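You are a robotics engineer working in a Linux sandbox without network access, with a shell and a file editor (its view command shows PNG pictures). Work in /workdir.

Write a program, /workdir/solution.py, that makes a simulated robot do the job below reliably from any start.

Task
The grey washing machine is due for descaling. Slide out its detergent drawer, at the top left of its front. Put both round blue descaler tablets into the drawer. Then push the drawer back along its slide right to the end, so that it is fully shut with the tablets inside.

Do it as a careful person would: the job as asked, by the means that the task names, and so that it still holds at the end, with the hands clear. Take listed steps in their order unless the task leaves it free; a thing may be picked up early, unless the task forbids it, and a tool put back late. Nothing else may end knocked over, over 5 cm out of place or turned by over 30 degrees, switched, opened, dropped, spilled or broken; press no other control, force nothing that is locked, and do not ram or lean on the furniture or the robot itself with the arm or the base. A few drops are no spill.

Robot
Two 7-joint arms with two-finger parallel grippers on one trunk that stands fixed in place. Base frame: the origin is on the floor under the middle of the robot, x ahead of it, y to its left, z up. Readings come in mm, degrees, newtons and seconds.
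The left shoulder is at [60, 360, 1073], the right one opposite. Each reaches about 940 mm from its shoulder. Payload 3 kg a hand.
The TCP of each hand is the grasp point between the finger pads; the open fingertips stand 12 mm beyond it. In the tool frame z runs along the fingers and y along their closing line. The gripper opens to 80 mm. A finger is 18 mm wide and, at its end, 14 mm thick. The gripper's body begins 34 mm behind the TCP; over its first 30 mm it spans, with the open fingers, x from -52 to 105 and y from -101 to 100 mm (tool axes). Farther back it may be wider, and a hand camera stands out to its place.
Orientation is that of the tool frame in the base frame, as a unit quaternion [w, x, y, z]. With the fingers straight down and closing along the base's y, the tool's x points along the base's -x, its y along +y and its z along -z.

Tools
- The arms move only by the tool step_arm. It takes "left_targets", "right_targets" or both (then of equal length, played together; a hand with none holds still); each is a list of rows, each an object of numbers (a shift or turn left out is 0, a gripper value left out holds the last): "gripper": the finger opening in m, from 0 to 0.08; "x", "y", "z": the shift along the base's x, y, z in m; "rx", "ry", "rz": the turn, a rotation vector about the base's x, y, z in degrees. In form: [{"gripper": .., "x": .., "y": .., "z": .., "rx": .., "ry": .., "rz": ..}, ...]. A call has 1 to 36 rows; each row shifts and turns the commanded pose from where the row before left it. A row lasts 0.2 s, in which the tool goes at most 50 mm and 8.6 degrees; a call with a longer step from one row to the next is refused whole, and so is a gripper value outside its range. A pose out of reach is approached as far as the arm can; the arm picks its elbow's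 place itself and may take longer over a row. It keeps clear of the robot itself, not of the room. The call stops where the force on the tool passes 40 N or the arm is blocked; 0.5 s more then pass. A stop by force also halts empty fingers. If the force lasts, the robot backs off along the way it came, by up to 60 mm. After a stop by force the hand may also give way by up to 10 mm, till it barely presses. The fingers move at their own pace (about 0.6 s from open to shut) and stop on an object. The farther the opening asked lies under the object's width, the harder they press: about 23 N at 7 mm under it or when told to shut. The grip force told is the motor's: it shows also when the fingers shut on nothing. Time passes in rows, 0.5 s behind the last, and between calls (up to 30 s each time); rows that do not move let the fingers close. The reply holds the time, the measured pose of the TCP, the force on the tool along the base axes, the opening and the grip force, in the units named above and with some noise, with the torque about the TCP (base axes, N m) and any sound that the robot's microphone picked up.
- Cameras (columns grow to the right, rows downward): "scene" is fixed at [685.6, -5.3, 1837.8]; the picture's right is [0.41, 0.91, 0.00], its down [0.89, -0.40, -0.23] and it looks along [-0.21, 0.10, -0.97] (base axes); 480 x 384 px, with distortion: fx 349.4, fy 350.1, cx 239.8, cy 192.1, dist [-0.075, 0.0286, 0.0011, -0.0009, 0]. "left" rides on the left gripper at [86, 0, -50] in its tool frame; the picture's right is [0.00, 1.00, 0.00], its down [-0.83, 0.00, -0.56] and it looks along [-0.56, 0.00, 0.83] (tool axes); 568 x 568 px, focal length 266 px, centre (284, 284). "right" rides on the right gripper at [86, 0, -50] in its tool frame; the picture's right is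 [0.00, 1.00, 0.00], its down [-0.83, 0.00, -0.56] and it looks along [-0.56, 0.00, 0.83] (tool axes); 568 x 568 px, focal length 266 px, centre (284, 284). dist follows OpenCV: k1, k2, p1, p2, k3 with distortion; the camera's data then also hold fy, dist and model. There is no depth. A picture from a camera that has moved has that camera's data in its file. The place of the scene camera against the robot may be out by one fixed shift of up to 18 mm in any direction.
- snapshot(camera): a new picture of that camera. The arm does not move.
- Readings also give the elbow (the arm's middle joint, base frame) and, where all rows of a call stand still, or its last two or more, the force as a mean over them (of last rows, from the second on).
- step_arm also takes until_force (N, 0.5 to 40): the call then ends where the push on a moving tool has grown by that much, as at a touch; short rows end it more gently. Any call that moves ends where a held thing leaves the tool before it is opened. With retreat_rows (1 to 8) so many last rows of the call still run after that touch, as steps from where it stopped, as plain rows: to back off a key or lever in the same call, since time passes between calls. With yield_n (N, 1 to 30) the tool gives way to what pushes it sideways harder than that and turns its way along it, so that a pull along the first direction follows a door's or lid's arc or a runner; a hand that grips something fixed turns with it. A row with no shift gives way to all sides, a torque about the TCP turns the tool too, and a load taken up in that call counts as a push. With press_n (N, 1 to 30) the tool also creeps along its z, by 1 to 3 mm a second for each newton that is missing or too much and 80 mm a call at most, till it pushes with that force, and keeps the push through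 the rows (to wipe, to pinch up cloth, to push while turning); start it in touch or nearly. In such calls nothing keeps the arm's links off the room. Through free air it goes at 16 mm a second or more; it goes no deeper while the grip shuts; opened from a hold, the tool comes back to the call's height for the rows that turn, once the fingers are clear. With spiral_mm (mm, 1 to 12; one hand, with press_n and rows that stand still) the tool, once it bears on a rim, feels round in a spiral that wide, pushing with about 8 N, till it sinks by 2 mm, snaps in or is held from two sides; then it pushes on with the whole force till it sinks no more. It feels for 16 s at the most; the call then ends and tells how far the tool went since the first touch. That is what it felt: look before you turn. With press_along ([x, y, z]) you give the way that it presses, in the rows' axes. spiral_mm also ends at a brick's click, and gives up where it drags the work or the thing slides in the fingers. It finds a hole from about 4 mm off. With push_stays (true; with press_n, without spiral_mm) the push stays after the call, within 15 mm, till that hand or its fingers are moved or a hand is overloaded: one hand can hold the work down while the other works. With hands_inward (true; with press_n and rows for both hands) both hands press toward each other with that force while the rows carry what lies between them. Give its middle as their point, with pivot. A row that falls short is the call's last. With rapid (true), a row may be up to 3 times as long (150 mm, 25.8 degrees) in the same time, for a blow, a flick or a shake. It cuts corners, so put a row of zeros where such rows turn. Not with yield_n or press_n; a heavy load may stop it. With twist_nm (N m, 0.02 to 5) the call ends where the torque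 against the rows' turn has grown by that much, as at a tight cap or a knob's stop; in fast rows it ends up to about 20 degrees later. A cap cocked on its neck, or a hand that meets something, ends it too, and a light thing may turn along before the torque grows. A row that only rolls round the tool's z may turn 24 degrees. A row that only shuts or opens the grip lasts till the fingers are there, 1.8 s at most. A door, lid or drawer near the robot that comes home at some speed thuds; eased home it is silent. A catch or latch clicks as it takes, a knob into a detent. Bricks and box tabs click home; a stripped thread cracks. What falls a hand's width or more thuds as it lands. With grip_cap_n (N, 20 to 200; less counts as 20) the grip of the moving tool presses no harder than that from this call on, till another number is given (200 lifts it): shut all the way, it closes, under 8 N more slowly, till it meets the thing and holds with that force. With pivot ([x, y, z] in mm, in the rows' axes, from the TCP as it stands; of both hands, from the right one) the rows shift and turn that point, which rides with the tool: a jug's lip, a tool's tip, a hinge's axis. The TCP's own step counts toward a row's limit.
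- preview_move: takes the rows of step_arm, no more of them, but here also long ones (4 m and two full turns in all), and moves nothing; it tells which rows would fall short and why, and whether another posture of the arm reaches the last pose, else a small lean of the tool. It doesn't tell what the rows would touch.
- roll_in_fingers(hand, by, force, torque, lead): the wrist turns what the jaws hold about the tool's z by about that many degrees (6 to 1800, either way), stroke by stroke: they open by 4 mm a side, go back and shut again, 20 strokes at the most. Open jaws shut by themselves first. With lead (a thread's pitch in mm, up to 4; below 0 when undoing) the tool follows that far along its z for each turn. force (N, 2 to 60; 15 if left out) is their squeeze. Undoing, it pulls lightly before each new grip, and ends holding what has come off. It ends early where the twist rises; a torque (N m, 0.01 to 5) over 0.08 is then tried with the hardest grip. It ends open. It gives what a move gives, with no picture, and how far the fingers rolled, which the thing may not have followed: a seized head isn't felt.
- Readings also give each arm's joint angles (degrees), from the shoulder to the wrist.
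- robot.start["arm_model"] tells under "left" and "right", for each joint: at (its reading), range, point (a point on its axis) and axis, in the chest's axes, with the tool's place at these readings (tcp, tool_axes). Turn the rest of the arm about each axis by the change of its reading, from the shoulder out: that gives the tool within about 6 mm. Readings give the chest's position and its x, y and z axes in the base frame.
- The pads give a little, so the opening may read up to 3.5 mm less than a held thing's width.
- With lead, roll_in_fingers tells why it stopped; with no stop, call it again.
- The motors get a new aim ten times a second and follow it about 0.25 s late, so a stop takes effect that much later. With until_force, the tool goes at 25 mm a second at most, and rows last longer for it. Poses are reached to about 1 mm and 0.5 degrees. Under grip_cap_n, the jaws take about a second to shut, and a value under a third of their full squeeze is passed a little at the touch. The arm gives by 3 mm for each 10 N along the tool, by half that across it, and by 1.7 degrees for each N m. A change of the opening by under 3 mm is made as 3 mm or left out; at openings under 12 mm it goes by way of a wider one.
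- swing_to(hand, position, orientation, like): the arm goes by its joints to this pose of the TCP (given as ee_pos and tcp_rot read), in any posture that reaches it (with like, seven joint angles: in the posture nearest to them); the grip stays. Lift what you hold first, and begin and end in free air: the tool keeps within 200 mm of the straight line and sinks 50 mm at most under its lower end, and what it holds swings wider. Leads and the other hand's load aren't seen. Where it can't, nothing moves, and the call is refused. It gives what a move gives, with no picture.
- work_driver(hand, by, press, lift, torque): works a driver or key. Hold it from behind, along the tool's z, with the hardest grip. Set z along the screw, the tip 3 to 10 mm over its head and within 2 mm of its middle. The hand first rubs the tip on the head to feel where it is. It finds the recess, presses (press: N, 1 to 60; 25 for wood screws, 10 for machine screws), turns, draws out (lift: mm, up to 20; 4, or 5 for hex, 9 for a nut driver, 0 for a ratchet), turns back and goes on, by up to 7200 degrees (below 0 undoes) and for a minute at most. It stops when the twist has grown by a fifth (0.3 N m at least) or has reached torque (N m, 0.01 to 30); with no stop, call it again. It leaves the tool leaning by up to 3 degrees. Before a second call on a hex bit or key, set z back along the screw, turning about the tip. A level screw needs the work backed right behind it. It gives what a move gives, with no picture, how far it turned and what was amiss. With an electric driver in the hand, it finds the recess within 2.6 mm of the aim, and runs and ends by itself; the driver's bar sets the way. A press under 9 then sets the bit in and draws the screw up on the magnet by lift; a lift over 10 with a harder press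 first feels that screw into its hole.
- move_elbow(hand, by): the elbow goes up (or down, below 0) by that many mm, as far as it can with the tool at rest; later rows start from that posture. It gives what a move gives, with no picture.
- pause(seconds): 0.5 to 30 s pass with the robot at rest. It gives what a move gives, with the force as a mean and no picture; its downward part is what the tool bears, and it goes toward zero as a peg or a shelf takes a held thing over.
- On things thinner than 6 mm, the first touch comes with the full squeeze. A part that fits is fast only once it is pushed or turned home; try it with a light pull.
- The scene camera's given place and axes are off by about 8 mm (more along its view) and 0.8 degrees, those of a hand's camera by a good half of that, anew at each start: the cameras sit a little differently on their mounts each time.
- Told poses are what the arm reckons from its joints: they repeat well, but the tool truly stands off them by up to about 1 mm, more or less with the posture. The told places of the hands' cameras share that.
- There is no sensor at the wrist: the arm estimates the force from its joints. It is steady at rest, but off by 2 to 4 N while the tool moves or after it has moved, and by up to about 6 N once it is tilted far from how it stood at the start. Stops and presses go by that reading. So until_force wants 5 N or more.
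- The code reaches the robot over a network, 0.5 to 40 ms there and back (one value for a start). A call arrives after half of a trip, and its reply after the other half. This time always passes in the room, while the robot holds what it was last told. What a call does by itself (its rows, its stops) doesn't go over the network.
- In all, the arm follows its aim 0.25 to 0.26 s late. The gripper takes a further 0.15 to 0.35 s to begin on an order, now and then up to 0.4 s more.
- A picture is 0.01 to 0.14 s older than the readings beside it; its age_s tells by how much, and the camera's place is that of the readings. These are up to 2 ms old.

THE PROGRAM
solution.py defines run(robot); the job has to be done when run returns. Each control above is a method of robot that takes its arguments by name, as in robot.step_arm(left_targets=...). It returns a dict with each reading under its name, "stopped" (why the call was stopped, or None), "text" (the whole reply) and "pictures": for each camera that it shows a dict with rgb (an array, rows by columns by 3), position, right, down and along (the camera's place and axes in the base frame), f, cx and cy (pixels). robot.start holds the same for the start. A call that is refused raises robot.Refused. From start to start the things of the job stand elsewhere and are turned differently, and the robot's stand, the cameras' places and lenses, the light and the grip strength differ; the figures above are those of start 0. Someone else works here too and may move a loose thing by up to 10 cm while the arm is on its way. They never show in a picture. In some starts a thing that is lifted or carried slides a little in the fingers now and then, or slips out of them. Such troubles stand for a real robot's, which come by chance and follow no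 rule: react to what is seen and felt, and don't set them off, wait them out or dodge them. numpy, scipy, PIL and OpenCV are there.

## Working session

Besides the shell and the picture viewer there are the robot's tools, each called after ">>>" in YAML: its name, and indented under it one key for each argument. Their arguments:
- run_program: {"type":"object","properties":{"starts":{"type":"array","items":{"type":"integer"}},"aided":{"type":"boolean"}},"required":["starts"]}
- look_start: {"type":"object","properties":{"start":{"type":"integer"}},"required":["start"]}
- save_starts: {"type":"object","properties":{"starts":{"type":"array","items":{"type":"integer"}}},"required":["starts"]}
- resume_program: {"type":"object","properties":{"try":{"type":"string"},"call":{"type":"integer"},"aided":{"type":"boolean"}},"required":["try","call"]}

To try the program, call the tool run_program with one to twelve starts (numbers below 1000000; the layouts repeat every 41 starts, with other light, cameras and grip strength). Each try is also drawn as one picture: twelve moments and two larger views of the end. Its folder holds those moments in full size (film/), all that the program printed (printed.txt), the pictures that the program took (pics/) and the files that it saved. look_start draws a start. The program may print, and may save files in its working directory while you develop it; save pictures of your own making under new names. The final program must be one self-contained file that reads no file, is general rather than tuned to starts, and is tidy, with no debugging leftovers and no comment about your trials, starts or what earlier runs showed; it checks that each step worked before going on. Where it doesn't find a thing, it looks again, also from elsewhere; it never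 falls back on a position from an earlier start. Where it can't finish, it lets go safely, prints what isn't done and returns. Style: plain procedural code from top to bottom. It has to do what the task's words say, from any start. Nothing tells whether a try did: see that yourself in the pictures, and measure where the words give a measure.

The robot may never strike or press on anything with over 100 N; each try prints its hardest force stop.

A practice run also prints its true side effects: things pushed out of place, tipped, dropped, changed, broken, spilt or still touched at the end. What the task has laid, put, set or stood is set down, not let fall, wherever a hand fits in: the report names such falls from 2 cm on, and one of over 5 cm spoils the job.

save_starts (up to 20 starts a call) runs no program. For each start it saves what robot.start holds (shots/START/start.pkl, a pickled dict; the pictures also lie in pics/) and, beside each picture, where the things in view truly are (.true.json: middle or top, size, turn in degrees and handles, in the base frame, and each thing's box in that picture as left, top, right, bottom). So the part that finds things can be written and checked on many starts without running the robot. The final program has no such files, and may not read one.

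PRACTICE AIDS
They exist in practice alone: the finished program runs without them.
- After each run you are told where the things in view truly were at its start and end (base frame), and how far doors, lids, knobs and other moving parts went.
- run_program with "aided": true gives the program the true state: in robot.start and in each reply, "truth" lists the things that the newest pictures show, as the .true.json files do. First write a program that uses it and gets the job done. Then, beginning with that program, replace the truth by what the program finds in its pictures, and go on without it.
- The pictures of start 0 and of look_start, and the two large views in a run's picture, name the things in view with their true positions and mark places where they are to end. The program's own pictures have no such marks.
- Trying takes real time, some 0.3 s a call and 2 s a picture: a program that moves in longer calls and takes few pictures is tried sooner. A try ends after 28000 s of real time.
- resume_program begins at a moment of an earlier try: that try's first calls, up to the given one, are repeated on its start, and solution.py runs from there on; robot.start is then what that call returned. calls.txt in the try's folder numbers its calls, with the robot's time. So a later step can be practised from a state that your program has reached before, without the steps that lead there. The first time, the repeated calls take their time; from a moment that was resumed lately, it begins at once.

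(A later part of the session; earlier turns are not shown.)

```bash
cd /workdir && cat dev/p4_plan.py
```

```text
# ---------------------------------------------------------------- planning

ARM_MARGIN, JOINT_MARGIN, TRAVEL_MARGIN = 15.0, 9.0, 25.0
WORK_ZONE = (-330, 300, -560, 150, 700, 1350)
CAMERA, CAMERA_LOOK = np.array([86.0, 0.0, -50.0]), np.array([-0.56, 0.0, 0.83])
HANDLE_OPENING, PICK_OPENING, RELEASE_OPENING, FULL_OPENING = 40.0, 50.0, 40.0, 80.0
SHORT_OF_TOUCH = 4.0


def posture_of(job, hand):
    return np.array(job.now[f"{hand}_joint angles"], float)


def clearance(job, hand, postures, beside):
    tcp, tool, _, _ = forward(job.arms[hand], postures)
    return np.minimum(arm_gaps(job, hand, postures, beside),
                      hand_gaps(job, tcp, tool, job.now[f"{hand}_finger_gap"]))


def rest_posture(job, hand):
    """A posture near the upright fold that keeps an arm off the room and out of the work."""
    arm = job.arms[hand]
    fold = np.array([0, -35, 0, 130, 0, 85, 0])
    postures = fold + job.rng.uniform(-1, 1, (1500, 7)) * [150, 25, 30, 25, 20, 30, 70]
    middles, radii = arm_balls(arm, postures)
    aside = ball_gaps(middles[:, 7:], radii[7:], [WORK_ZONE])
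    outward = -arm.inward * (middles[:, 7:] @ job.axes.T + job.origin)[..., 1]
    own_side = (outward - radii[7:]).min(1)
    free = clearance(job, hand, postures, posture_of(job, OTHER[hand]))
    off_furniture = ball_gaps(middles[:, 7:], radii[7:], FURNITURE.values())
    merit = (np.minimum(aside, 150) + np.minimum(own_side, 220) + np.minimum(off_furniture, 220)
             + 5 * np.minimum(free, 60) - 0.3 * np.abs(postures - fold).sum(1))
    return postures[np.where(joint_room(arm, postures) > JOINT_MARGIN, merit, -np.inf).argmax()]


def route(job, hand, goals, costs):
    """Postures that lead an arm, straight by its joints, to one of the goals; and its number."""
    arm, start, beside = job.arms[hand], posture_of(job, hand), posture_of(job, OTHER[hand])
    ends = np.vstack([start, goals, job.rests[hand]])
    first, second = ends[job.rng.integers(len(ends), size=(2, 900))]
    first[::3] = start
    vias = first + job.rng.uniform(0, 1, (900, 1)) ** 2 * (second - first)
    vias += job.rng.normal(size=(900, 7)) * job.rng.uniform(4, 35, (900, 1))
    vias = vias[joint_room(arm, vias) > JOINT_MARGIN]
    vias = vias[clearance(job, hand, vias, beside) > TRAVEL_MARGIN + 15][:300]
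    nodes = np.vstack([ends, vias])
    gaps = clearance(job, hand, nodes, beside)
    lengths = np.linalg.norm((nodes[:, None] - nodes) * [1.5, 1.5, 1, 1, 0.6, 0.6, 0.4], axis=2)
    weights = 10 + lengths * (1 + lengths / 600)
    sound = set()

    def clear(a, b):
        degrees = np.abs(nodes[b] - nodes[a]).max()
        parts = np.linspace(0, 1, int(degrees / 1.5) + 2)
        wanted = np.minimum(gaps[a] + 0.4 * degrees * parts, gaps[b] + 0.4 * degrees * (1 - parts))
        postures = nodes[a] + parts[:, None] * (nodes[b] - nodes[a])
        return (clearance(job, hand, postures, beside) >= np.minimum(wanted - 3, TRAVEL_MARGIN)).all()

    for _ in range(400):
        distances, previous = dijkstra(weights, indices=0, return_predecessors=True)
        totals = distances[1:len(goals) + 1] + 10 * np.asarray(costs)
        if not np.isfinite(totals.min()):
            break
        path = [totals.argmin() + 1]
        while path[0]:
            path.insert(0, previous[path[0]])
        for a, b in zip(path, path[1:]):
            if (a, b) not in sound and not clear(a, b):
                weights[a, b] = weights[b, a] = 0
                break
            sound.add((a, b))
        else:
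            return nodes[path[1:]], path[-1] - 1
    return None, None


def stop(places, axes, opening, margin, spared=(), pulled=None):
    """One stop of a course: a tool pose for each candidate, and the rules for the way there.

    The gripper keeps the margin from all but the spared boxes; the drawer slides on to pulled.
    """
    return SimpleNamespace(places=places, axes=axes, opening=opening, margin=margin,
                           spared=spared, pulled=pulled)


def reach_for(job, hand, places, axes, tries):
    """Clear postures for tool poses, from random beginnings; and the pose's number for each."""
    arm = job.arms[hand]
    wrists = places - 215 * axes[:, :, 2]
    which = np.flatnonzero(np.linalg.norm(wrists - arm.points[1], axis=1) < 800)
    if not len(which):
        return which, np.zeros((0, 7))
    which = job.rng.choice(which, tries)
    seeds = job.rng.uniform([-90, -60, -90, 60, -160, 0, -200],
                            [90, 70, 90, 160, 160, 160, 110], (tries, 7))
    seeds[::10] = posture_of(job, hand)
    postures, reached = inverse(arm, places[which], axes[which], seeds, 25)
    good = reached & (joint_room(arm, postures) > JOINT_MARGIN)
    good &= arm_gaps(job, hand, postures, job.rests[OTHER[hand]]) > ARM_MARGIN
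    return which[good], postures[good]


def rehearse(job, hand, course, which, postures):
    """Lead postures along their candidates' courses. The cost of each grows with every
    narrow pass, and is infinite where the arm cannot follow or comes too near something."""
    arm, stops = job.arms[hand], list(course.values())
    costs, postures = np.zeros(len(which)), postures.copy()
    for last, goal in zip(stops[:1] + stops, stops):
        alive = np.flatnonzero(np.isfinite(costs))
        if not len(alive):
            break
        places, axes = last.places[which[alive]], last.axes[which[alive]]
        shifts = goal.places[which[alive]] - places
        turns = turn_between(axes, goal.axes[which[alive]])
        count = int(max(np.linalg.norm(shifts, axis=1).max() / 18,
                        np.degrees(np.linalg.norm(turns, axis=1).max()) / 7)) + 1
        slide = 0 if goal.pulled is None else (goal.pulled - job.pulled) / count
        slack = np.full(len(alive), 15.0)
        for part in np.arange(1, count + 1) / count:
            job = altered(job, pulled=job.pulled + slide)
            on = np.flatnonzero(slack > 0)
            if not len(on):
                break
            place = places[on] + part * shifts[on]
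            tool = Rotation.from_rotvec(part * turns[on]).as_matrix() @ axes[on]
            moved, reached = inverse(arm, place, tool, postures[alive[on]], 4)
            smooth = np.abs(moved - postures[alive[on]]).max(1) < 16
            postures[alive[on]] = moved
            slack[on] = np.min([
                np.where(reached & smooth, slack[on], -1), joint_room(arm, moved) - JOINT_MARGIN,
                arm_gaps(job, hand, moved, job.rests[OTHER[hand]]) - ARM_MARGIN,
                hand_gaps(job, place, tool, goal.opening, goal.spared) - goal.margin], 0)
        costs[alive] += np.where(slack > 0, (15 - slack) ** 2 / 8, np.inf)
    return costs


def plans_for(job, hand, course, costs, tries=2000):
    """The best ways in which a hand can run one of the candidate courses."""
    entry = course["entry"]
    which, postures = reach_for(job, hand, entry.places, entry.axes, tries)
    totals = (costs[which] + 0.03 * np.abs(postures - posture_of(job, hand)).sum(1)
              + rehearse(job, hand, course, which, postures))
    return [SimpleNamespace(hand=hand, posture=postures[i], cost=totals[i], course=course,
                            number=which[i])
            for i in np.argsort(totals)[:8] if np.isfinite(totals[i])]


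def pointing(pitch, slant, roll):
    """Tool axes, fingers toward the machine, pitched down and slanted to the left."""
    return turn(V, pitch) @ turn(UP, slant) @ turn(V, 90) @ turn(UP, roll)


def handle_plans(job, hand, pull):
    """Ways to come at the drawer's handle, grip it, draw it out to pull and leave."""
    count = 1000
    pitch, slant = job.rng.uniform(5, 36, count), job.rng.uniform(-40, 48, count)
    axes = pointing(pitch, slant, job.rng.choice([90, -90], count))
    shut = HANDLE + np.outer(job.rng.uniform(-35, 35, count), V) - 2 * axes[:, :, 2]
    grip, drawn, back = shut - job.pulled * U, shut - pull * U, 45 * axes[:, :, 2]
    course = {"entry": stop(grip - back, axes, HANDLE_OPENING, 15),
              "grip": stop(grip, axes, HANDLE_OPENING, 7, ["handle"]),
              "drawn": stop(drawn, axes, HANDLE_OPENING, 7, ["handle"], pull),
              "exit": stop(drawn - back, axes, HANDLE_OPENING, 7, ["handle"])}
    costs = 0.3 * np.abs(pitch - 20) + 0.5 * np.abs(slant) + 0.2 * np.abs(grip[:, 1])
    return plans_for(job, hand, course, costs)


def slide_plans(job, hand, goal):
    """Ways to slide the open drawer on or back, with shut fingertips against its front plate."""
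    count = 2000
    outer, inner, _, _, _, top = DRAWER["drawer front"]
    face, way, pitches = (inner, -U, (85, 110)) if goal > job.pulled else (outer, U, (5, 80))
    pitch, slant = job.rng.uniform(*pitches, count), job.rng.uniform(-40, 40, count)
    axes = pointing(pitch, slant, job.rng.uniform(-180, 180, count))
    corners = grid((-9.5, 9.5), (-14, 14), (12,)) @ axes.transpose(0, 2, 1)
    tips = corners[np.arange(count), (corners @ way).argmax(1)]
    spots = job.rng.uniform((face, -40, top - 28), (face, 40, top - 12), (count, 3))
    near = spots - tips - SHORT_OF_TOUCH * way
    first, last = near - job.pulled * U, near - goal * U
    gap, back = 12 * way, 45 * axes[:, :, 2]
    plate = ["drawer front"]
    course = {"entry": stop(first - gap - back, axes, 0, 15),
              "before": stop(first - gap, axes, 0, 4),
              "near": stop(first, axes, 0, 2),
              "slid": stop(last, axes, 0, 2, plate, goal),
              "off": stop(last - gap, axes, 0, 2, plate),
              "exit": stop(last - gap - back, axes, 0, 4, plate)}
    costs = 0.3 * np.abs(slant) + 0.2 * np.abs(spots[:, 1]) - 20 * axes[:, :, 2] @ way
    return plans_for(job, hand, course, costs)


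def look_plans(job, hand, target):
    """Ways to hold a hand's camera so that it shows the target and what lies around it."""
    count = 600
    axes = downward(job.rng.uniform(-180, 180, count), job.rng.uniform(-40, 40, count))
    distance = job.rng.uniform(200, 380, count)
    sight = (axes @ turn(V, job.rng.uniform(0, 20, count))) @ CAMERA_LOOK
    eyes = target - distance[:, None] * sight
    around = target + grid((-20, 20), (-40, 40), (0,))
    seen = ~hidden(job, eyes[:, None], around).any(1) & (sight[:, 2] < -0.7)
    course = {"entry": stop((eyes - axes @ CAMERA)[seen], axes[seen], FULL_OPENING, TRAVEL_MARGIN)}
    return plans_for(job, hand, course, 0.05 * distance[seen], tries=600)


def within_reach(job, hand, candidates, count):
    """So many draws from those candidates (places, angles, costs) that a hand can take, or None."""
    places, angles, costs = candidates
    if not len(places):
        return None
    which, _ = reach_for(job, hand, places, downward(*angles.T), 2000)
    if not len(which):
        return None
    chances = (costs[which] - costs[which].min() + 8) ** -2.0
    draws = job.rng.choice(which, count, p=chances / chances.sum())
    return [values[draws] for values in candidates]


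def grasps(job, tablet):
    """Poses in which the fingers fit around a tablet, their tips just clear of its support."""
    count = 4000
    angles = job.rng.uniform((-180, -48, 0), (180, 48, 0), (count, 3))
    axes = downward(*angles.T)
    sine, cosine = axes[:, 2, 0], -axes[:, 2, 2]
    pinch = np.column_stack([-7 * sine, np.zeros(count), np.full(count, 9.0)])
    places = tablet.middle - (axes @ pinch[..., None])[..., 0]
    places[:, 2] = tablet.middle[2] - TABLET_HEIGHT / 2 + 1.3 + 12 * cosine + 9 * np.abs(sine)
    fit = hand_gaps(job, places, axes, PICK_OPENING, [tablet.support]) > 7
    return places[fit], angles[fit], 0.6 * np.abs(angles[fit, 1])


def releases(job):
    """Poses in which the fingers get deep into the open drawer, beside what lies in it."""
    count = 6000
    places = job.rng.uniform((78, -24, 784), (165, 24, 784), (count, 3)) - job.pulled * U
    angles = job.rng.uniform((-25, -14, -14), (25, 28, 14), (count, 3))
    angles[::4, 0] += 180
    angles[::2, 2] *= 0.2
    axes = downward(*angles.T)
    fit = hand_gaps(job, places, axes, RELEASE_OPENING) > 3.5
    sinking = np.flatnonzero(fit)
    while len(sinking):
        sinking = sinking[hand_gaps(job, places[sinking] - UP, axes[sinking], RELEASE_OPENING) > 3.5]
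        places[sinking] -= UP
    costs = 4 * (places[:, 2] - 760)
    for tablet in job.tablets:
        apart = np.linalg.norm((places + 9 * axes[:, :, 2] - tablet.middle)[:, :2], axis=1)
        costs += 3 * np.maximum(38 - apart, 0)
    return places[fit], angles[fit], costs[fit]


def approach(job, places, axes, opening, support):
    """The first stops of a course that comes down on a tablet from the open side."""
    hover = places - 14 * axes[:, :, 2] + 14 * UP
    retreat = job.rng.uniform((-110, -40, 0), (0, 30, 50), (len(places), 3))
    return {"entry": stop(hover + retreat, axes, opening, 15),
            "hover": stop(hover, axes, opening, 6),
            "touch": stop(places, axes, opening, 6, [support])}


def carry_plans(job, hand, tablet, picks, drops):
    """Ways to take a tablet and bring it, low over the shelf and the machine's top, to a drop.

    Without drops it is laid on the machine's top, nearer to the drawer.
    """
    count, draw, top = 3000, job.rng.uniform, FURNITURE["machine"][5]
    picks = within_reach(job, hand, picks, count)
    if not picks:
        return []
    grip, angles, costs = picks
    if drops:
        drops, base = within_reach(job, hand, drops, count), []
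        if not drops:
            return []
        low, last_angles, drop_costs = drops
    else:
        low, base = draw((88, -300, 0), (100, -90, 0), (count, 3)), ["machine"]
        low[:, 2] = top + TABLET_HEIGHT / 2 + grip[:, 2] - tablet.middle[2]
        last_angles = angles + np.outer(draw(-180, 180, count), (1, 0, 0))
        drop_costs = 0.1 * np.abs(low[:, 1] + 170)
    change = (last_angles - angles + 180) % 360 - 180
    long_way = np.abs(change[:, 0]) + draw(0, 200, count) > 290
    change[:, 0] -= 360 * np.sign(change[:, 0]) * long_way
    parts = np.maximum.accumulate(draw((-0.5, -0.5, 0), (2, 1.5, 3), (count, 3)).clip(0, 1), 1)
    axes, turned_axes, out_axes, down_axes, last_axes = (
        downward(*(angles.T + part * change.T)) for part in (0, *parts.T, 1))

    course = approach(job, grip, axes, PICK_OPENING, tablet.support)
    lifted = course["hover"].places
    edge = np.array(FURNITURE[tablet.support][0:6:2]) + 28
    clear = np.maximum(lifted + draw((-110, -70, 0), (0, 30, 20), (count, 3)), edge)
    turned = clear + np.outer(90 * draw(0, 1, count) ** 4, UP)
    out = np.column_stack([draw(70, 110, count), np.maximum(clear[:, 1], -450), turned[:, 2]])
    height = top + 30 + 70 * draw(0, 1, count) ** 2
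    over = np.column_stack([draw(55, 100, count), low[:, 1] - draw(0, 45, count), height])
    stretch = draw(-25, 35, count).clip(0)
    stretched = turn(unit(np.cross(over - job.arms[hand].points[1], UP)) * stretch[:, None], 1)
    down = out + draw(0, 0.4, (count, 1)) * (over - out)
    down[:, 2] = height
    above = np.column_stack([low[:, :2], height])
    width = 2 * TABLET_RADIUS
    course.update(lifted=stop(lifted, axes, width, 6, [tablet.support]),
                  clear=stop(clear, axes, width, 6),
                  turned=stop(turned, turned_axes, width, 8),
                  out=stop(out, out_axes, width, 8),
                  down=stop(down, stretched @ down_axes, width, 8),
                  over=stop(over, stretched @ last_axes, width, 8),
                  above=stop(above, last_axes, width, 8),
                  low=stop(low, last_axes, RELEASE_OPENING, 3, base))
    costs = (costs + drop_costs + 0.05 * np.abs(change[:, 0]) * (2 - parts[:, 0]) + 0.3 * stretch
             + 0.2 * (out - lifted)[:, 2] + 0.6 * (height - top) + 0.1 * np.abs(down - out)[:, 1])
    return plans_for(job, hand, course, costs)


def drag_plans(job, hand, tablet):
    """Ways to set one fingertip on a hemmed-in tablet and draw it to the open part of the shelf."""
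    count, draw = 20000, job.rng.uniform
    tilt, aside = draw(-45, 58, count), draw((-7, -7, 0), (2, 2, 0), (count, 3))
    axes = downward(draw(-180, 180, count), tilt)
    finger = job.rng.choice([-1, 1], count) * (FULL_OPENING / 2 + 6)
    tips = np.column_stack([-9 * np.sign(tilt), finger, np.full(count, 12.0)])
    places = tablet.middle + aside + TABLET_HEIGHT / 2 * UP - (axes @ tips[..., None])[..., 0]
    shifts = draw((190, -470, 0), (210, -395, 0), (count, 3)) - tablet.middle * (1, 1, 0)
    costs = 0.3 * np.abs(tilt) + 0.2 * np.linalg.norm(shifts, axis=1) + np.linalg.norm(aside, axis=1)
    keep = hand_gaps(job, places, axes, FULL_OPENING, [tablet.support]) > 7
    for other in job.tablets:
        way = tablet.middle + np.linspace(0.2, 1, 9)[:, None, None] * shifts
        keep &= np.linalg.norm(way - other.middle, axis=2).min(0) > 2 * TABLET_RADIUS + 4
    keep = np.repeat(np.flatnonzero(keep), 5)
    places, axes, drawn = places[keep], axes[keep], (places + shifts)[keep]
    course = approach(job, places, axes, FULL_OPENING, tablet.support)
    course.update(drawn=stop(drawn, axes, FULL_OPENING, 6, [tablet.support]),
                  exit=stop(drawn + 30 * UP, axes, FULL_OPENING, 6, [tablet.support]))
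    return plans_for(job, hand, course, costs[keep])
```

```bash
cd /workdir && cat dev/p5_job.py; cat dev/dbg.py
```

```text
# ---------------------------------------------------------------- moving

TOUCH_FORCE, HOME_FORCE = 8.0, 30.0
OPEN_PULL, OPEN_ENOUGH = 160.0, 145.0
DRAG_PRESS = 2.5
AWKWARD = 160.0


def command(job, control, **arguments):
    """Call one of the robot's controls and keep its readings; tell why it stopped short, if so."""
    job.now = {**job.now, **getattr(job.robot, control)(**arguments)}
    return job.now["stopped"]


def where(job, hand):
    """TCP and tool axes in the machine's frame."""
    tcp, tool = tool_pose(job.now, hand)
    return job.axes.T @ (tcp - job.origin), job.axes.T @ tool


def glide(job, hand, place, axes, stride=20.0, **options):
    """Move a tool straight to a pose, by about stride in each row; tell whether it got there."""
    tcp, tool = where(job, hand)
    shift, spin = job.axes @ (place - tcp), job.axes @ np.degrees(turn_between(tool, axes))
    count = int(max(np.linalg.norm(shift) / stride, np.linalg.norm(spin) / 6)) + 1
    row = dict(zip(("x", "y", "z", "rx", "ry", "rz"), (np.append(shift / 1000, spin) / count).tolist()))
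    for first in range(0, count, 36):
        if command(job, "step_arm", **{f"{hand}_targets": [row] * min(36, count - first)}, **options):
            return False
    return True


def shift_by(job, hand, shift, **options):
    tcp, tool = where(job, hand)
    return glide(job, hand, tcp + shift, tool, **options)


def set_fingers(job, hand, opening):
    command(job, "step_arm", **{f"{hand}_targets": [{"gripper": opening / 1000}]})


def holds(job, hand, width):
    return (width - 6 < job.now[f"{hand}_finger_gap"] < width + 4
            and job.now[f"{hand}_grip_force"] > 8)


def holds_tablet(job, hand):
    return holds(job, hand, 2 * TABLET_RADIUS)


def swing(job, hand, path):
    """Swing an arm through postures in short legs; tell whether it got to the last."""
    for first, last in zip([posture_of(job, hand), *path], path):
        for posture in np.linspace(first, last, int(np.abs(last - first).max() / 35) + 2)[1:]:
            (tcp,), (tool,), _, _ = forward(job.arms[hand], posture)
            x, y, z, w = Rotation.from_matrix(job.axes @ tool).as_quat().tolist()
            try:
                if command(job, "swing_to", hand=hand, position=(job.axes @ tcp + job.origin).tolist(),
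                           orientation=[w, x, y, z], like=posture.tolist()):
                    return False
            except job.robot.Refused:
                return False
    return True


def travel(job, hand, goals, costs):
    """Bring an arm to one of the postures; tell to which, or None."""
    for _ in range(3):
        path, number = route(job, hand, goals, costs)
        if path is not None and swing(job, hand, path):
            return number
    return None


def park(job, hand):
    at_rest = np.abs(posture_of(job, hand) - job.rests[hand]).max() < 12
    return at_rest or travel(job, hand, [job.rests[hand]], [0]) is not None


def by_either(planner, job, *arguments):
    return [plan for hand in OTHER for plan in planner(job, hand, *arguments)]


def take_up(job, plans):
    """Park one arm and bring the other to the entry of a good plan; return that plan, or None."""
    if not plans:
        return None
    hand = min(plans, key=lambda plan: plan.cost).hand
    plans = [plan for plan in plans if plan.hand == hand]
    if not park(job, OTHER[hand]):
        return None
    opening = plans[0].course["entry"].opening
    if abs(job.now[f"{hand}_finger_gap"] - opening) > 3:
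        set_fingers(job, hand, opening)
    number = travel(job, hand, [plan.posture for plan in plans], [plan.cost for plan in plans])
    return None if number is None else plans[number]


def go(job, plan, name, shift=0.0, **options):
    """Move to a stop of a plan; tell whether the tool got there."""
    goal = plan.course[name]
    return glide(job, plan.hand, goal.places[plan.number] + shift, goal.axes[plan.number], **options)


def take_view(job, hand):
    command(job, "snapshot", camera=hand)
    return hand_view(job, hand, job.now["pictures"][hand], job.now)


def look(job, hand):
    """Take a picture and bring the machine's frame and the tablets' places up to date."""
    view = take_view(job, hand)
    refine_frame(job, view)
    note_tablets(job, view)
    return view


def look_at(job, target):
    """Take a picture of a place with whichever hand gets there best; None if neither does."""
    plan = take_up(job, by_either(look_plans, job, target))
    return plan and look(job, plan.hand)


# ---------------------------------------------------------------- the steps of the job

def find_machine(job):
    """Find the machine and the tablets, looking again from further back if need be."""
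    pictures = job.robot.start["pictures"]
    job.mounts = {hand: mount_error(pictures[hand], job.now, hand) for hand in OTHER}
    views = [hand_view(job, hand, pictures[hand], job.now) for hand in OTHER]
    found = machine_in(view_of(pictures["scene"]), views)
    for _ in range(3):
        if not found:
            rows = [{"x": -0.01, "ry": -3.0}] * 4
            command(job, "step_arm", left_targets=rows, right_targets=rows, until_force=TOUCH_FORCE)
            views = [take_view(job, hand) for hand in OTHER]
            command(job, "snapshot", camera="scene")
            found = machine_in(view_of(job.now["pictures"]["scene"]), views)
    if not found:
        raise Unfinished("the washing machine was not found")
    set_frame(job, *found)
    job.matches = [border_match(views, border_pairs(BORDERS + DRAWER_BORDERS, 2.5, 6))]
    for view in views:
        note_tablets(job, view)
    job.rests = {hand: rest_posture(job, hand) for hand in OTHER}


def check_drawer(job, hand):
    """Correct how far the drawer is taken to stand out, where a picture tells otherwise."""
    seen = drawer_in(job, take_view(job, hand))
    if seen is not None and abs(seen - job.pulled) > 6:
        job.pulled = seen if seen > 6 else 0.0


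def pull_handle(job):
    """Draw the drawer out by its handle, as far as an arm can follow it."""
    for pull in (OPEN_PULL, 110, 85, 70, 58):
        plans = by_either(handle_plans, job, pull)
        if plans:
            break
    plan = take_up(job, plans)
    if not plan:
        return
    hand = plan.hand
    look(job, hand)
    if go(job, plan, "entry") and go(job, plan, "grip", until_force=TOUCH_FORCE):
        set_fingers(job, hand, 0)
        if holds(job, hand, HANDLE_THICKNESS):
            before = where(job, hand)[0]
            go(job, plan, "drawn", stride=8)
            if holds(job, hand, HANDLE_THICKNESS):
                job.pulled += (before - where(job, hand)[0])[0]
        set_fingers(job, hand, HANDLE_OPENING)
    shift_by(job, hand, -45 * where(job, hand)[1][:, 2])
    check_drawer(job, hand)


def slide_drawer(job, goals):
    """Slide the open drawer with the fingertips to the first of the goals that is in reach.

    At its shut end it is pressed home. Tells whether it then stood firm in that place.
    """
    for goal in goals:
        plans = by_either(slide_plans, job, goal)
        if plans:
            break
    plan = take_up(job, plans)
    if not plan:
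        return False
    hand, way = plan.hand, U * np.sign(job.pulled - goal)
    touching = plan.course["slid"].places[plan.number] + SHORT_OF_TOUCH * way
    firm = False
    if go(job, plan, "entry") and go(job, plan, "before", until_force=TOUCH_FORCE):
        if go(job, plan, "slid", (SHORT_OF_TOUCH if goal else -8) * way, stride=8) and not goal:
            firm = not go(job, plan, "slid", 24 * way, stride=1, until_force=HOME_FORCE)
        pulled = goal + (touching - where(job, hand)[0])[0]
        job.pulled = min(pulled, job.pulled) if way[0] > 0 else max(pulled, job.pulled)
        firm = firm and job.pulled < 4
        job.pulled = 0.0 if firm else max(job.pulled, 1.0)
        shift_by(job, hand, -16 * way)
    shift_by(job, hand, -45 * where(job, hand)[1][:, 2])
    check_drawer(job, hand)
    return firm and job.pulled == 0


def open_drawer(job):
    for _ in range(6):
        if job.pulled < 50:
            pull_handle(job)
        elif job.pulled < OPEN_ENOUGH:
            slide_drawer(job, [OPEN_PULL - 2])
    if job.pulled < OPEN_ENOUGH:
        raise Unfinished("the drawer could not be slid out")


def shut_drawer(job):
    for _ in range(6):
        if slide_drawer(job, [goal for goal in (0, 50, 75, 100) if not goal or goal < job.pulled - 20]):
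            return
    raise Unfinished("the drawer could not be pushed home")


def without(job, tablet):
    return [other for other in job.tablets if other is not tablet]


def hover_over(job, plan, tablet):
    """Hover over a tablet and look at it again; return it as it is seen now.

    If it is gone, or lies where the plan no longer fits, the hand goes back and None is returned.
    """
    touch = plan.course["touch"]
    if go(job, plan, "entry") and go(job, plan, "hover", stride=10):
        job.tablets = without(job, tablet)
        look(job, plan.hand)
        for seen in job.tablets:
            shift = seen.middle - tablet.middle
            gap = hand_gaps(altered(job, tablets=without(job, seen)), touch.places[[plan.number]] + shift,
                            touch.axes[[plan.number]], touch.opening, touch.spared)[0]
            if np.linalg.norm(shift) < 12 and gap > 4:
                return seen
    go(job, plan, "entry", stride=10)
    return None


def drag(job, plan, tablet):
    seen = hover_over(job, plan, tablet)
    if seen:
        shift = seen.middle - tablet.middle - DRAG_PRESS * UP
        if go(job, plan, "touch", shift, stride=3, until_force=2 * TOUCH_FORCE):
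            go(job, plan, "drawn", shift, stride=5, until_force=2 * TOUCH_FORCE)
        shift_by(job, plan.hand, 30 * UP, stride=10)
        job.tablets = without(job, seen)
        look(job, plan.hand)


def pick_up(job, plan, tablet):
    """Grip a tablet and lift it; tell whether it is in the fingers."""
    seen = hover_over(job, plan, tablet)
    if not seen:
        return False
    shift = seen.middle - tablet.middle
    job.tablets = without(job, seen)
    if go(job, plan, "touch", shift, stride=4, until_force=TOUCH_FORCE):
        set_fingers(job, plan.hand, 0)
        if holds_tablet(job, plan.hand):
            go(job, plan, "lifted", shift, stride=6)
        if holds_tablet(job, plan.hand):
            return True
        set_fingers(job, plan.hand, PICK_OPENING)
    go(job, plan, "hover", stride=10)
    look(job, plan.hand)
    go(job, plan, "entry", stride=10)
    return False


def set_down(job, hand):
    """Lower a tablet that is still held onto what lies under it, open the fingers and rise again."""
    if holds_tablet(job, hand):
        place, axes = where(job, hand)
        shift_by(job, hand, -170 * UP, stride=5, until_force=TOUCH_FORCE)
        set_fingers(job, hand, RELEASE_OPENING)
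        glide(job, hand, place, axes)


def carry(job, plan, tablet):
    """Bring a tablet to the plan's end and let it go there; then look where it lies."""
    hand, low = plan.hand, plan.course["low"].places[plan.number]
    if not pick_up(job, plan, tablet):
        return
    if all(go(job, plan, name, stride=16) and holds_tablet(job, hand)
           for name in ("clear", "turned", "out", "down", "over", "above")):
        go(job, plan, "low", -2 * UP, stride=4.5, until_force=TOUCH_FORCE)
        if where(job, hand)[0][2] < low[2] + 12:
            job.released += holds_tablet(job, hand) and low[0] < FURNITURE["machine"][0]
            set_fingers(job, hand, RELEASE_OPENING)
        go(job, plan, "above")
        if holds_tablet(job, hand):
            go(job, plan, "over")
    set_down(job, hand)
    look(job, hand)


def advance(job, tablet):
    """Bring a tablet into the drawer or, where that is awkward, nearer to it or into the open.

    Tells whether a way was found.
    """
    scene = altered(job, tablets=without(job, tablet))
    picks = grasps(scene, tablet)
    step, plans = carry, by_either(carry_plans, scene, tablet, picks, releases(scene))
    if tablet.support != "machine" and not any(plan.cost < AWKWARD for plan in plans):
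        plans = by_either(carry_plans, scene, tablet, picks, None) or plans
    if tablet.support == "shelf" and not any(plan.cost < AWKWARD for plan in plans):
        drags = by_either(drag_plans, scene, tablet) if tablet.middle[0] > 225 or not plans else []
        step, plans = (drag, drags) if drags else (step, plans)
    plan = take_up(job, plans)
    if plan:
        step(job, plan, tablet)
    return bool(plan)


def search(job):
    """Look over the places where a tablet may lie until both are known."""
    tray = (125 - job.pulled, 0, TRAY_FLOOR + 10)
    for target in [(210, -440, 966), (100, -340, 868), (100, -80, 868), tray, (140, -640, 844)]:
        if len(job.tablets) < TABLETS:
            look_at(job, np.array(target, float))


def load_tablets(job):
    for _ in range(20):
        if all(tablet.support == "tray" for tablet in job.tablets):
            search(job)
        loose = [tablet for tablet in job.tablets if tablet.support != "tray"]
        if not loose and max(len(job.tablets), job.released) >= TABLETS:
            return
        for tablet in sorted(loose, key=lambda tablet: tablet.middle[0]):
            if advance(job, tablet):
                break
    raise Unfinished("a tablet could not be found or reached")


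def run(robot):
    job = SimpleNamespace(robot=robot, now=dict(robot.start), rng=np.random.default_rng(0),
                          pulled=0.0, tablets=[], released=0, rests={})
    steps = [("find the washing machine", find_machine), ("slide out the drawer", open_drawer),
             ("put both tablets in", load_tablets), ("shut the drawer", shut_drawer)]
    try:
        while steps:
            steps[0][1](job)
            steps.pop(0)
        print("Both tablets are in the drawer and it is shut.")
    except (Unfinished, robot.Refused) as trouble:
        print(f"Stopped: {trouble}. Not done: {', '.join(name for name, _ in steps)}.")
    for hand in job.rests:
        set_down(job, hand)
        park(job, hand)


import pickle, time, traceback
np.set_printoptions(precision=1, suppress=True, linewidth=170)
LOG = []; TAG = ['']
def _wrap(name, show):
    f = globals()[name]
    def g(*a, **k):
        t0 = time.time(); r = f(*a, **k)
        m = show(r, *a, **k)
        if m is not None: print(f'  [{name} {time.time()-t0:.1f}s] {m}')
        return r
    globals()[name] = g
_command = command
def command(job, control, **a):
    try: r = _command(job, control, **a)
    except job.robot.Refused as e:
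        print('REFUSED', control, e); raise
    hand = a.get('hand') or a.get('camera') or ('left' if 'left_targets' in a else 'right')
    rec = {k: v for k, v in job.now.items() if k not in ('pictures', 'truth', 'arm_model')}
    rec.update(control=control, hand=hand, tag=TAG[0], pulled=job.pulled, args={k: v for k, v in a.items() if 'targets' not in k})
    if hasattr(job, 'origin'): rec.update(origin=job.origin, yaw=job.yaw)
    LOG.append(rec)
    if control != 'snapshot' and hasattr(job, 'arms'):
        q = posture_of(job, hand); p, R = where(job, hand)
        ag = arm_gaps(job, hand, q, posture_of(job, OTHER[hand]))[0]
        extra = f" dq{np.abs(q - a['like']).max():.0f}" if 'like' in a else ''
        snd = [l for l in job.now['text'].splitlines() if 'sound' in l or 'heard' in l]
        print(f"{len(LOG)} {control[:5]} {hand[0]} {TAG[0]} {p} F{job.axes.T @ job.now[hand + '_contact_force']} g{job.now[hand + '_finger_gap']:.1f}/{job.now[hand + '_grip_force']:.0f} arm{ag:.0f} j{joint_room(job.arms[hand], q):.0f}{extra} {r or ''} {' '.join(snd)}")
    TAG[0] = ''
    return r
_go = go
def go(job, plan, name, *a, **k):
    TAG[0] = name
    return _go(job, plan, name, *a, **k)
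def _yt(a): return f'y{np.degrees(np.arctan2(-a[0,1],a[1,1])):.0f} t{np.degrees(np.arcsin(a[2,0])):.0f} l{np.degrees(np.arcsin(a[2,1])):.0f}'
def _pl(r, job, hand, *a):
    if not r: return f'{hand} none'
    p = r[0]; last = list(p.course.values())[-1]
    return f"{hand} {len(r)} cost {p.cost:.0f} {_yt(p.course['entry'].axes[p.number])} > {_yt(last.axes[p.number])} {last.places[p.number]}"
for n in ('handle_plans', 'slide_plans', 'carry_plans', 'drag_plans', 'look_plans'): _wrap(n, _pl)
_wrap('route', lambda r, job, hand, *a: f'{hand} ' + ('NONE' if r[0] is None else f'{len(r[0])} legs, goal {r[1]} {r[0][-1].round()}'))
_wrap('note_tablets', lambda r, job, v: f'frame {job.origin[:2]} {job.yaw:.2f} ' + ' '.join(f'{t.support}{t.middle[:2]}{t.fit:.2f}' for t in job.tablets))
_wrap('drawer_in', lambda r, job, v: f'seen {r} believed {job.pulled:.1f}')
def _tu(r, job, plans):
    if r: return f'from actual posture: {rehearse(altered(job, tablets=[]), r.hand, r.course, np.array([r.number]), posture_of(job, r.hand)[None])[0]:.0f} planned {rehearse(altered(job, tablets=[]), r.hand, r.course, np.array([r.number]), r.posture[None])[0]:.0f}'
_wrap('take_up', _tu)
_run = run
def run(robot):
    try: _run(robot)
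    finally: pickle.dump(LOG, open('log.pkl', 'wb'))
```

```bash
cd /workdir && cat dev/p2_vision.py dev/p3_machine.py
```

```text
# ---------------------------------------------------------------- seeing

PAD_CORNER = np.array([9.0, 9.5, -4.0])
SURE_FIT, TRAY_FIT = 0.78, 0.5
SUPPORTS = ("shelf", "machine", "counter", "tray")
SOLID = ("machine", "shelf", "counter", "microwave", "wall", "drawer front")


def tool_pose(readings, hand):
    """TCP and tool axes in the base frame."""
    w, x, y, z = readings[f"{hand}_tcp_rot"]
    return np.array(readings[f"{hand}_ee_pos"], float), Rotation.from_quat([x, y, z, w]).as_matrix()


def view_of(picture):
    """A picture with its camera in the base frame, freed of distortion."""
    lens = np.array([[picture["f"], 0, picture["cx"] - 0.5],
                     [0, picture.get("fy", picture["f"]), picture["cy"] - 0.5], [0, 0, 1]])
    rgb = np.ascontiguousarray(picture["rgb"], np.uint8)
    if "dist" in picture:
        rgb = cv2.undistort(rgb, lens, np.array(picture["dist"], float))
    axes = np.column_stack([picture[name] for name in ("right", "down", "along")])
    return SimpleNamespace(rgb=rgb, lens=lens, place=np.array(picture["position"], float),
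                           axes=Rotation.from_matrix(axes).as_matrix(),
                           free=np.ones(rgb.shape[:2], np.uint8))


def eye_of(job, view):
    return job.axes.T @ (view.place - job.origin)


def brightness(view, blur):
    return cv2.GaussianBlur(np.log(view.rgb.astype(np.float32).mean(2) + 25), (0, 0), blur)


def project(view, points):
    """Pixels of points in the base frame; those behind the camera land far outside."""
    local = (points - view.place) @ view.axes
    pixels = (local / np.maximum(local[..., 2:], 1e-3)) @ view.lens.T
    return np.where(local[..., 2:] > 10, np.clip(pixels[..., :2], -3000, 3000), -3000)


def sample(image, pixels):
    """The image's values at pixels, NaN outside it."""
    flat = pixels.reshape(-1, 2).astype(np.float32)
    rows = np.pad(flat, ((0, -len(flat) % 1024), (0, 0))).reshape(-1, 1024, 2)
    values = cv2.remap(image, rows, None, cv2.INTER_LINEAR, borderValue=np.nan)
    return values.ravel()[:len(flat)].reshape(pixels.shape[:-1])


def polish(score, start, step):
    """The nearest maximum of score."""
    simplex = np.vstack([start, start + np.diag(step)])
    return minimize(lambda x: -score(x), start, method="Nelder-Mead",
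                    options={"initial_simplex": simplex, "xatol": 0.02, "fatol": 1e-4}).x


def mount_error(picture, readings, hand):
    """How a hand's camera sits off its given place, from the pads' borders on the fingers.

    Returns its shift in its own axes and its roll.
    """
    view = view_of(picture)
    tcp, tool = tool_pose(readings, hand)
    x, y, z = PAD_CORNER + V * readings[f"{hand}_finger_gap"] / 2
    pairs = [((x, y + 0.8, z + s), (x, y - 0.8, z + s)) for s in np.linspace(2, 14, 8)]
    pairs += [((x - s, y + 0.4, z - 0.8), (x - s, y - 0.4, z + 0.8)) for s in np.linspace(2, 15, 8)]
    pairs = np.concatenate([pairs, np.array(pairs) * [1, -1, 1]])
    local = (pairs @ tool.T + tcp - view.place) @ view.axes

    def contrast(image, shifts, roll):
        points = (local - np.reshape(shifts, (-1, 1, 1, 3))) @ turn(UP, roll)
        values = sample(image, ((points / points[..., 2:]) @ view.lens.T)[..., :2])
        return np.tanh(np.nan_to_num(values[..., 0] - values[..., 1]) * 2).mean(1)

    shifts = grid(np.arange(-15.0, 16), np.arange(-15.0, 16), np.arange(-26.0, 27, 1.5))
    best = shifts[contrast(brightness(view, 1.5), shifts, 0).argmax()]
    image = brightness(view, 2.0)
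    best = polish(lambda e: contrast(image, e[:3], e[3])[0], np.append(best, 0), [0.5] * 3 + [0.2])
    return best[:3], best[3]


def hand_view(job, hand, picture, readings):
    """A hand camera's picture with the mount's error taken out and the gripper masked."""
    view = view_of(picture)
    shift, roll = job.mounts[hand]
    view.place = view.place + view.axes @ shift
    view.axes = view.axes @ turn(UP, roll)
    tcp, tool = tool_pose(readings, hand)
    inner = readings[f"{hand}_finger_gap"] / 2
    for side in (-1, 1):
        for thick, reach in ((16, (-6, 13)), (28, (-36, -6))):
            corners = grid((-11, 11), side * (inner + np.array([-1, thick])), reach)
            outline = cv2.convexHull(project(view, corners @ tool.T + tcp).astype(np.int32))
            cv2.fillConvexPoly(view.free, outline, 0)
    view.free[int(project(view, tcp + tool @ (21, 0, -32))[1]):] = 0
    return view


def hidden(job, eyes, points):
    """Which points lie behind or in something solid, this taken 3 mm smaller all round."""
    centres, halves, _ = measures(obstacles(job)[name] for name in SOLID)
    eyes, ways = eyes[..., None, :], (points - eyes)[..., None, :] + 1e-9
    ends = np.array([(centres + side * (halves - 3) - eyes) / ways for side in (-1, 1)])
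    near, far = ends.min(0).max(-1), ends.max(0).min(-1)
    return ((near <= far) & (near > 0) & (near < 1)).any(-1)


def blue_spots(view):
    """Patches that are bluer than what lies around them, cut out at many levels."""
    rgb = cv2.GaussianBlur(view.rgb.astype(np.float32), (0, 0), 1) + 20
    blue = np.log(rgb[..., 2] / rgb[..., 0])
    usable = (view.free > 0) & (rgb.mean(2) > 60)
    for level in np.median(blue[usable]) + np.arange(-0.06, 0.36, 0.02):
        above = ((blue > level) & usable).astype(np.uint8)
        above = cv2.morphologyEx(above, cv2.MORPH_OPEN, np.ones((3, 3), np.uint8))
        _, labels, stats, _ = cv2.connectedComponentsWithStats(above)
        for label in np.flatnonzero((stats[:, 4] > 30) & (stats[:, 4] < 12000)):
            left, top, width, height, _ = stats[label]
            window = np.s_[max(top - 8, 0):top + height + 8, max(left - 8, 0):left + width + 8]
            core = (labels[window] == label).astype(np.uint8)
            rings = [cv2.dilate(core, np.ones((size, size), np.uint8)) for size in (5, 13)]
            inside = np.median(blue[window][core > 0])
            outside = np.median(blue[window][rings[1] > rings[0]])
            if inside - outside > 0.05 and level > outside + 0.25 * (inside - outside):
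                yield labels == label


def tablets_of(job, view, spot, may_split=True):
    """Read a blue patch as a tablet that lies flat on something and, if it is large, as two.

    Each has its middle, the name of its support, and fit: the share of overlap between
    the patch and its outline.
    """
    room, eye = obstacles(job), eye_of(job, view)
    pixels = np.argwhere(spot)
    row, column = pixels.mean(0)
    way = job.axes.T @ view.axes @ np.linalg.solve(view.lens, [column, row, 1])
    rim = turn(UP, np.arange(0, 360, 15)) @ (TABLET_RADIUS * U)
    rim = np.vstack([rim + side * TABLET_HEIGHT / 2 * UP for side in (-1, 1)])
    for name in SUPPORTS:
        u0, u1, v0, v1, _, top = room[name]
        reach = (top + TABLET_HEIGHT / 2 - eye[2]) / min(way[2], -1e-6)
        middle = eye + reach * way
        over = reach > 0 and u0 - 8 < middle[0] < u1 and v0 - 8 < middle[1] < v1 + 8
        if not over or hidden(job, eye, middle):
            continue
        outline = project(view, (middle + rim) @ job.axes.T + job.origin)
        shape = cv2.fillConvexPoly(np.zeros(spot.shape, np.uint8), cv2.convexHull(
            (outline * 16).astype(np.int32)), 1, shift=4) > 0
        yield SimpleNamespace(middle=middle, support=name,
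                              fit=(shape & spot).sum() / (shape | spot).sum())
        spread, ways = np.linalg.eigh(np.cov(pixels.T))
        if may_split and 1.5 < spot.sum() / (shape.sum() + 1) < 2.3 and spread[1] > 2 * spread[0]:
            for side in (-1, 1):
                half = np.zeros_like(spot)
                half[tuple(pixels[side * (pixels - (row, column)) @ ways[:, 1] > 0].T)] = True
                yield from tablets_of(job, view, half, may_split=False)
        return


def tablets_in(job, view):
    """The tablets in a picture, the best seen first. In the drawer they need not lie flat."""
    found = [tablet for spot in blue_spots(view) for tablet in tablets_of(job, view, spot)
             if tablet.fit > (TRAY_FIT if tablet.support == "tray" else SURE_FIT)]
    tablets = []
    for tablet in sorted(found, key=lambda tablet: -tablet.fit):
        if all(np.linalg.norm(tablet.middle - kept.middle) > 22 for kept in tablets):
            tablets.append(tablet)
    return tablets


def note_tablets(job, view):
    """Take the tablets' places from a picture; keep only those known before that it cannot show."""
    seen = tablets_in(job, view)
    for tablet in job.tablets:
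        around = tablet.middle + grid((-20, 20), (-20, 20), (0,))
        shown = sample(view.free.astype(np.float32), project(view, around @ job.axes.T + job.origin))
        in_sight = (shown > 0.9).all() and not hidden(job, eye_of(job, view), around).any()
        if not in_sight and all(np.linalg.norm(tablet.middle - new.middle) > 26 for new in seen):
            seen.append(tablet)
    job.tablets = sorted(seen, key=lambda tablet: tablet.fit < SURE_FIT)[:TABLETS]


# Borders between dark and bright: where they run, and the way to their brighter side.
BORDERS = [
    ((156, 156, -540, -200, 957, 957), U), ((156, 156, -200, 140, 957, 957), U),
    ((158, 158, -490, -200, 918, 918), U), ((158, 158, -200, 90, 918, 918), U),
    ((165, 290, -549, -549, 956, 956), V),
    ((226, 226, -320, 110, 978, 978), -U), ((227, 227, 119, 119, 985, 1220), V),
    ((251, 251, -328, -328, 985, 1100), U), ((251, 251, -328, -328, 1100, 1220), U),
    ((228, 250, -328, -328, 974, 974), -V),
    ((193, 193, -1100, -720, 838, 838), -U), ((195, 380, -712, -712, 838, 838), V),
    ((70, 150, -499, -499, 859, 859), V), ((40, 100, 94, 94, 861, 861), V),
    ((35, 35, -490, 90, 855, 855), UP),
    ((69, 69, -490, -200, 860, 860), U), ((61, 61, -490, -200, 860, 860), -U),
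    ((69, 69, -200, 80, 860, 860), U), ((61, 61, -200, 80, 860, 860), -U),
    ((70, 150, -483, -483, 860, 860), V), ((70, 150, -489, -489, 860, 860), -V),
    ((35, 35, -84, -84, 735, 850), V), ((35, 35, -94, -94, 735, 850), -V),
    ((35, 35, -435, -280, 832, 832), UP), ((35, 35, -440, -440, 765, 828), -V),
    ((35, 35, -275, -275, 790, 828), V),
    ((36, 36, -478, -478, 636, 682), V), ((36, 36, -436, -436, 636, 682), -V),
]
DRAWER_BORDERS = [
    ((35, 35, -65, 65, 785, 785), UP), ((35, 35, -60, 60, 761, 761), -UP),
    ((35, 35, -70, -70, 763, 782), -V), ((35, 35, 70, 70, 763, 782), V),
]
TRAY_BORDERS = [
    ((49, 49, -60, 60, 791, 791), U), ((49, 49, -45, 45, 836, 836), U),
    ((57, 57, -60, 60, 791, 791), -U),
]


def room_angle(views):
    """The angle, up to quarter turns, along which most level edges in the pictures run."""
    votes = np.zeros(180)
    for view in views:
        image = brightness(view, 1.5)
        across, down = cv2.Sobel(image, -1, 1, 0), cv2.Sobel(image, -1, 0, 1)
        rows, columns = np.nonzero((np.hypot(across, down) > 0.15) & (view.free > 0))
        a, b = across[rows, columns], down[rows, columns]
        normals = np.column_stack([a, b, -a * columns - b * rows]) @ view.lens @ view.axes.T
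        angles = np.degrees(np.arctan2(normals[:, 1], normals[:, 0]))
        votes += np.bincount(np.round(2 * angles).astype(int) % 180, minlength=180)
    return gaussian_filter1d(votes, 2, mode="wrap").argmax() / 2


def border_pairs(borders, width, count):
    """Pairs of points along the borders, one on the bright side and one on the dark."""
    return np.array([(point + width * way, point - width * way) for box, way in borders
                     for point in np.linspace(*np.reshape(box, (3, 2)).T, count)])


def border_match(views, pairs):
    """A function that tells how many pairs fit the pictures, for rows of origins and one yaw."""
    images = [np.where(view.free > 0, brightness(view, 1.2), np.nan) for view in views]

    def match(origins, yaw):
        points = np.reshape(origins, (-1, 1, 1, 3)) + pairs @ turn(UP, yaw).T
        total = 0
        for view, image in zip(views, images):
            values = sample(image, project(view, points))
            total += np.nansum(np.tanh(4 * (values[..., 0] - values[..., 1])), 1)
        return total

    return match


def best_origin(match, around, yaw, reach, step):
    """The best origin on a grid along the machine's axes: its score, its lead, and itself."""
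    shifts = grid(*(np.arange(-side, side + 1, step) for side in reach), [0.0])
    origins = around + shifts @ turn(UP, yaw).T
    scores = np.concatenate([match(origins[i:i + 500], yaw) for i in range(0, len(origins), 500)])
    best = scores.argmax()
    rivals = scores[np.linalg.norm(origins - origins[best], axis=1) > 25]
    return scores[best], scores[best] - rivals.max(initial=0), origins[best]


def machine_in(scene, hand_views):
    """Origin and yaw of the machine's frame, or None if the pictures do not show it clearly."""
    borders = BORDERS + DRAWER_BORDERS
    angle = room_angle([scene] + hand_views)
    rough = border_match([scene] + hand_views, border_pairs(borders, 9, 3))
    fits = {yaw: best_origin(rough, turn(UP, yaw) @ (600, 0, 0), yaw, (500, 1200), 12)
            for yaw in (angle - 90, angle)}
    yaw = max(fits, key=lambda yaw: fits[yaw][0])
    fine = border_match(hand_views, border_pairs(borders, 2.5, 10))
    score, lead, origin = best_origin(fine, fits[yaw][2], yaw, (25, 100), 2.5)
    return (origin, yaw) if score > 100 and lead > 15 else None


def refine_frame(job, view):
    """Fit the machine's frame to one more picture, together with all the earlier ones."""
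    pairs = border_pairs(BORDERS if job.pulled else BORDERS + DRAWER_BORDERS, 1.5, 12)
    job.matches.append(border_match([view], pairs[~hidden(job, eye_of(job, view), pairs[:, 0])]))
    best = polish(lambda x: sum(match([x[0], x[1], 0], x[2])[0] for match in job.matches),
                  np.append(job.origin[:2], job.yaw), [2, 2, 0.3])
    set_frame(job, np.append(best[:2], 0), best[2])


def drawer_in(job, view):
    """How far the drawer stands out in a picture, or None if that cannot be told."""
    pairs = border_pairs(DRAWER_BORDERS + TRAY_BORDERS, 1.5, 12)
    pairs = pairs[~hidden(job, eye_of(job, view), pairs[:, 0] - job.pulled * U)]
    pulls = np.arange(-4.0, SLIDE + 5)
    scores = border_match([view], pairs)(job.origin - np.outer(pulls, job.axes @ U), job.yaw)
    rival = scores[np.abs(pulls - pulls[scores.argmax()]) > 8].max()
    return pulls[scores.argmax()] if scores.max() > max(10, 1.5 * rival) else None
```

```bash
cd /workdir && cat dev/tools2.py; echo ------; cat dev/t24.py; echo -----; cat dev/t22.py; echo ----; cat dev/t17.py; ls runs; ls shots | wc -l
```

```text
exec(open('/workdir/dev/tools.py').read())
_unit=unit
for f in sorted(glob.glob('/workdir/dev/p[0-9]_*.py')): exec(compile(open(f).read(),f,'exec'))
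def fakejob(s,pulled=0.0):
    st=ld(f'/workdir/shots/{s}/start.pkl'); O,A=truthW(s)
    job=SimpleNamespace(robot=SimpleNamespace(start=st),now=dict(st),pulled=pulled,tablets=[],matches=[],rng=np.random.default_rng(0))
    set_frame(job,O,np.degrees(np.arctan2(A[1,0],A[0,0]))); return job
def startviews(s,pulled=0.0):
    job=fakejob(s,pulled); st=job.now; M=ld('/workdir/dev/mounts.pkl'); job.mounts={h:M[s,h] for h in OTHER}
    return job,{c:(hand_view(job,c,st['pictures'][c],st) if c!='scene' else view_of(st['pictures'][c])) for c in ('right','left','scene')}
def tabs(job,s): return [SimpleNamespace(middle=job.axes.T@(t['centre']-job.origin),support='shelf') for t in truthT(s) if t['name']=='descaler tablet']
def yt(a): return f'y{np.degrees(np.arctan2(-a[0,1],a[1,1])):.0f} t{np.degrees(np.arcsin(a[2,0])):.0f}'
------
exec(open('dev/tools2.py').read())
import sys
np.set_printoptions(precision=0)
for s in map(int,sys.argv[1:]):
    st=ld(f'/workdir/shots/{s}/start.pkl'); O,A=truthW(s)
    job = SimpleNamespace(robot=SimpleNamespace(start=st), now=dict(st), rng=np.random.default_rng(0), pulled=0.0, tablets=[], released=0, rests={})
    find_machine(job)
    for h in OTHER:
        q0,q1=posture_of(job,h),job.rests[h]; Q=np.linspace(q0,q1,12); b=posture_of(job,OTHER[h])
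        tcp,tool,_,_=forward(job.arms[h],Q)
        print(s,h,q0,'->',q1,tcp[-1]); print('   arm',arm_gaps(job,h,Q,b),'hand',hand_gaps(job,tcp,tool,80))
-----
exec(open('dev/tools2.py').read())
import sys
np.set_printoptions(precision=1)
for s in map(int,sys.argv[1:]):
    st=ld(f'/workdir/shots/{s}/start.pkl'); O,A=truthW(s)
    job = SimpleNamespace(robot=SimpleNamespace(start=st), now=dict(st), rng=np.random.default_rng(0), pulled=0.0, tablets=[], released=0, rests={})
    t0=time.time(); find_machine(job); print(s,job.origin-O,job.yaw,[(t.middle,round(t.fit,2)) for t in job.tablets],time.time()-t0)
    for h in OTHER:
        t0=time.time(); print(job.rests[h],route(job,h,[job.rests[h]],[0]),time.time()-t0)
    for pull in (160,110,85,70,58):
        P=[p for h in OTHER for p in handle_plans(job,h,pull)]
        if P: break
    print(pull,[(p.hand,round(p.cost)) for p in P[::4]])
    job.pulled=pull
    if pull<160: print('nudge',[(p.hand,round(p.cost)) for h in OTHER for p in slide_plans(job,h,158)[:1]])
    job.pulled=160
    for goal in (0,50,75,100):
        t0=time.time(); P=[p for h in OTHER for p in slide_plans(job,h,goal)[:1]]; print('shut',goal,[(p.hand,round(p.cost),p.course['near'].axes[p.number][:,2]) for p in P],time.time()-t0)
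        if P: break
    print('look',[[len(look_plans(job,h,np.array(t,float))) for h in OTHER] for t in [(210, -440, 966), (100, -340, 868), (100, -80, 868), (-35,0,741), (140, -640, 844)]])
----
exec(open('dev/tools2.py').read())
import sys
np.set_printoptions(precision=0)
def d(P,last='low'):
    if not P: return '-'
    p=P[0]; c=p.course; n=p.number
    return f'{len(P)}/{p.cost:.0f} {yt(c["entry"].axes[n])}>{yt(c[last].axes[n])} z{c[last].places[n][2]:.0f}'+(f' h{c["over"].places[n][2]:.0f}' if "over" in c else '')
for s in (map(int,sys.argv[1:]) if sys.argv[1:] else range(41)):
    job=fakejob(s,160); t0=time.time()
    job.rests={h:rest_posture(job,h) for h in OTHER}
    line=f'{s} L{job.arms["left"].points[1][:2]} '
    R=releases(job); T=sorted(tabs(job,s),key=lambda t:t.middle[0])
    for i,t in enumerate(T):
        job.tablets=T[i+1:]; G=grasps(job,t); line+=f'\n   {t.middle[:2]} n{len(G[0])}'
        P={h:carry_plans(job,h,t,G,R) for h in OTHER}
        line+=''.join(f' | {h} {d(P[h])}' for h in P)
        if not P['left'] and not P['right']:
            Q=carry_plans(job,'right',t,G,None); line+=' | relay '+d(Q)
            if Q:
                t2=SimpleNamespace(middle=np.append(Q[0].course['low'].places[Q[0].number][:2],868.5),support='machine'); G2=grasps(job,t2)
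                line+=f' at {t2.middle[:2]}'+''.join(f' {h} {d(carry_plans(job,h,t2,G2,R))}' for h in OTHER)
            else: line+=' | drag '+''.join(f' {h} {d(drag_plans(job,h,t),"exit")}' for h in OTHER)
    print(line,round(time.time()-t0,1),flush=True)
002_start1
005_start0
006_start5
007_start5
008_start0
009_start1
010_start1
011_start1
012_start1
013_start11
013_start26
013_start32
41
```

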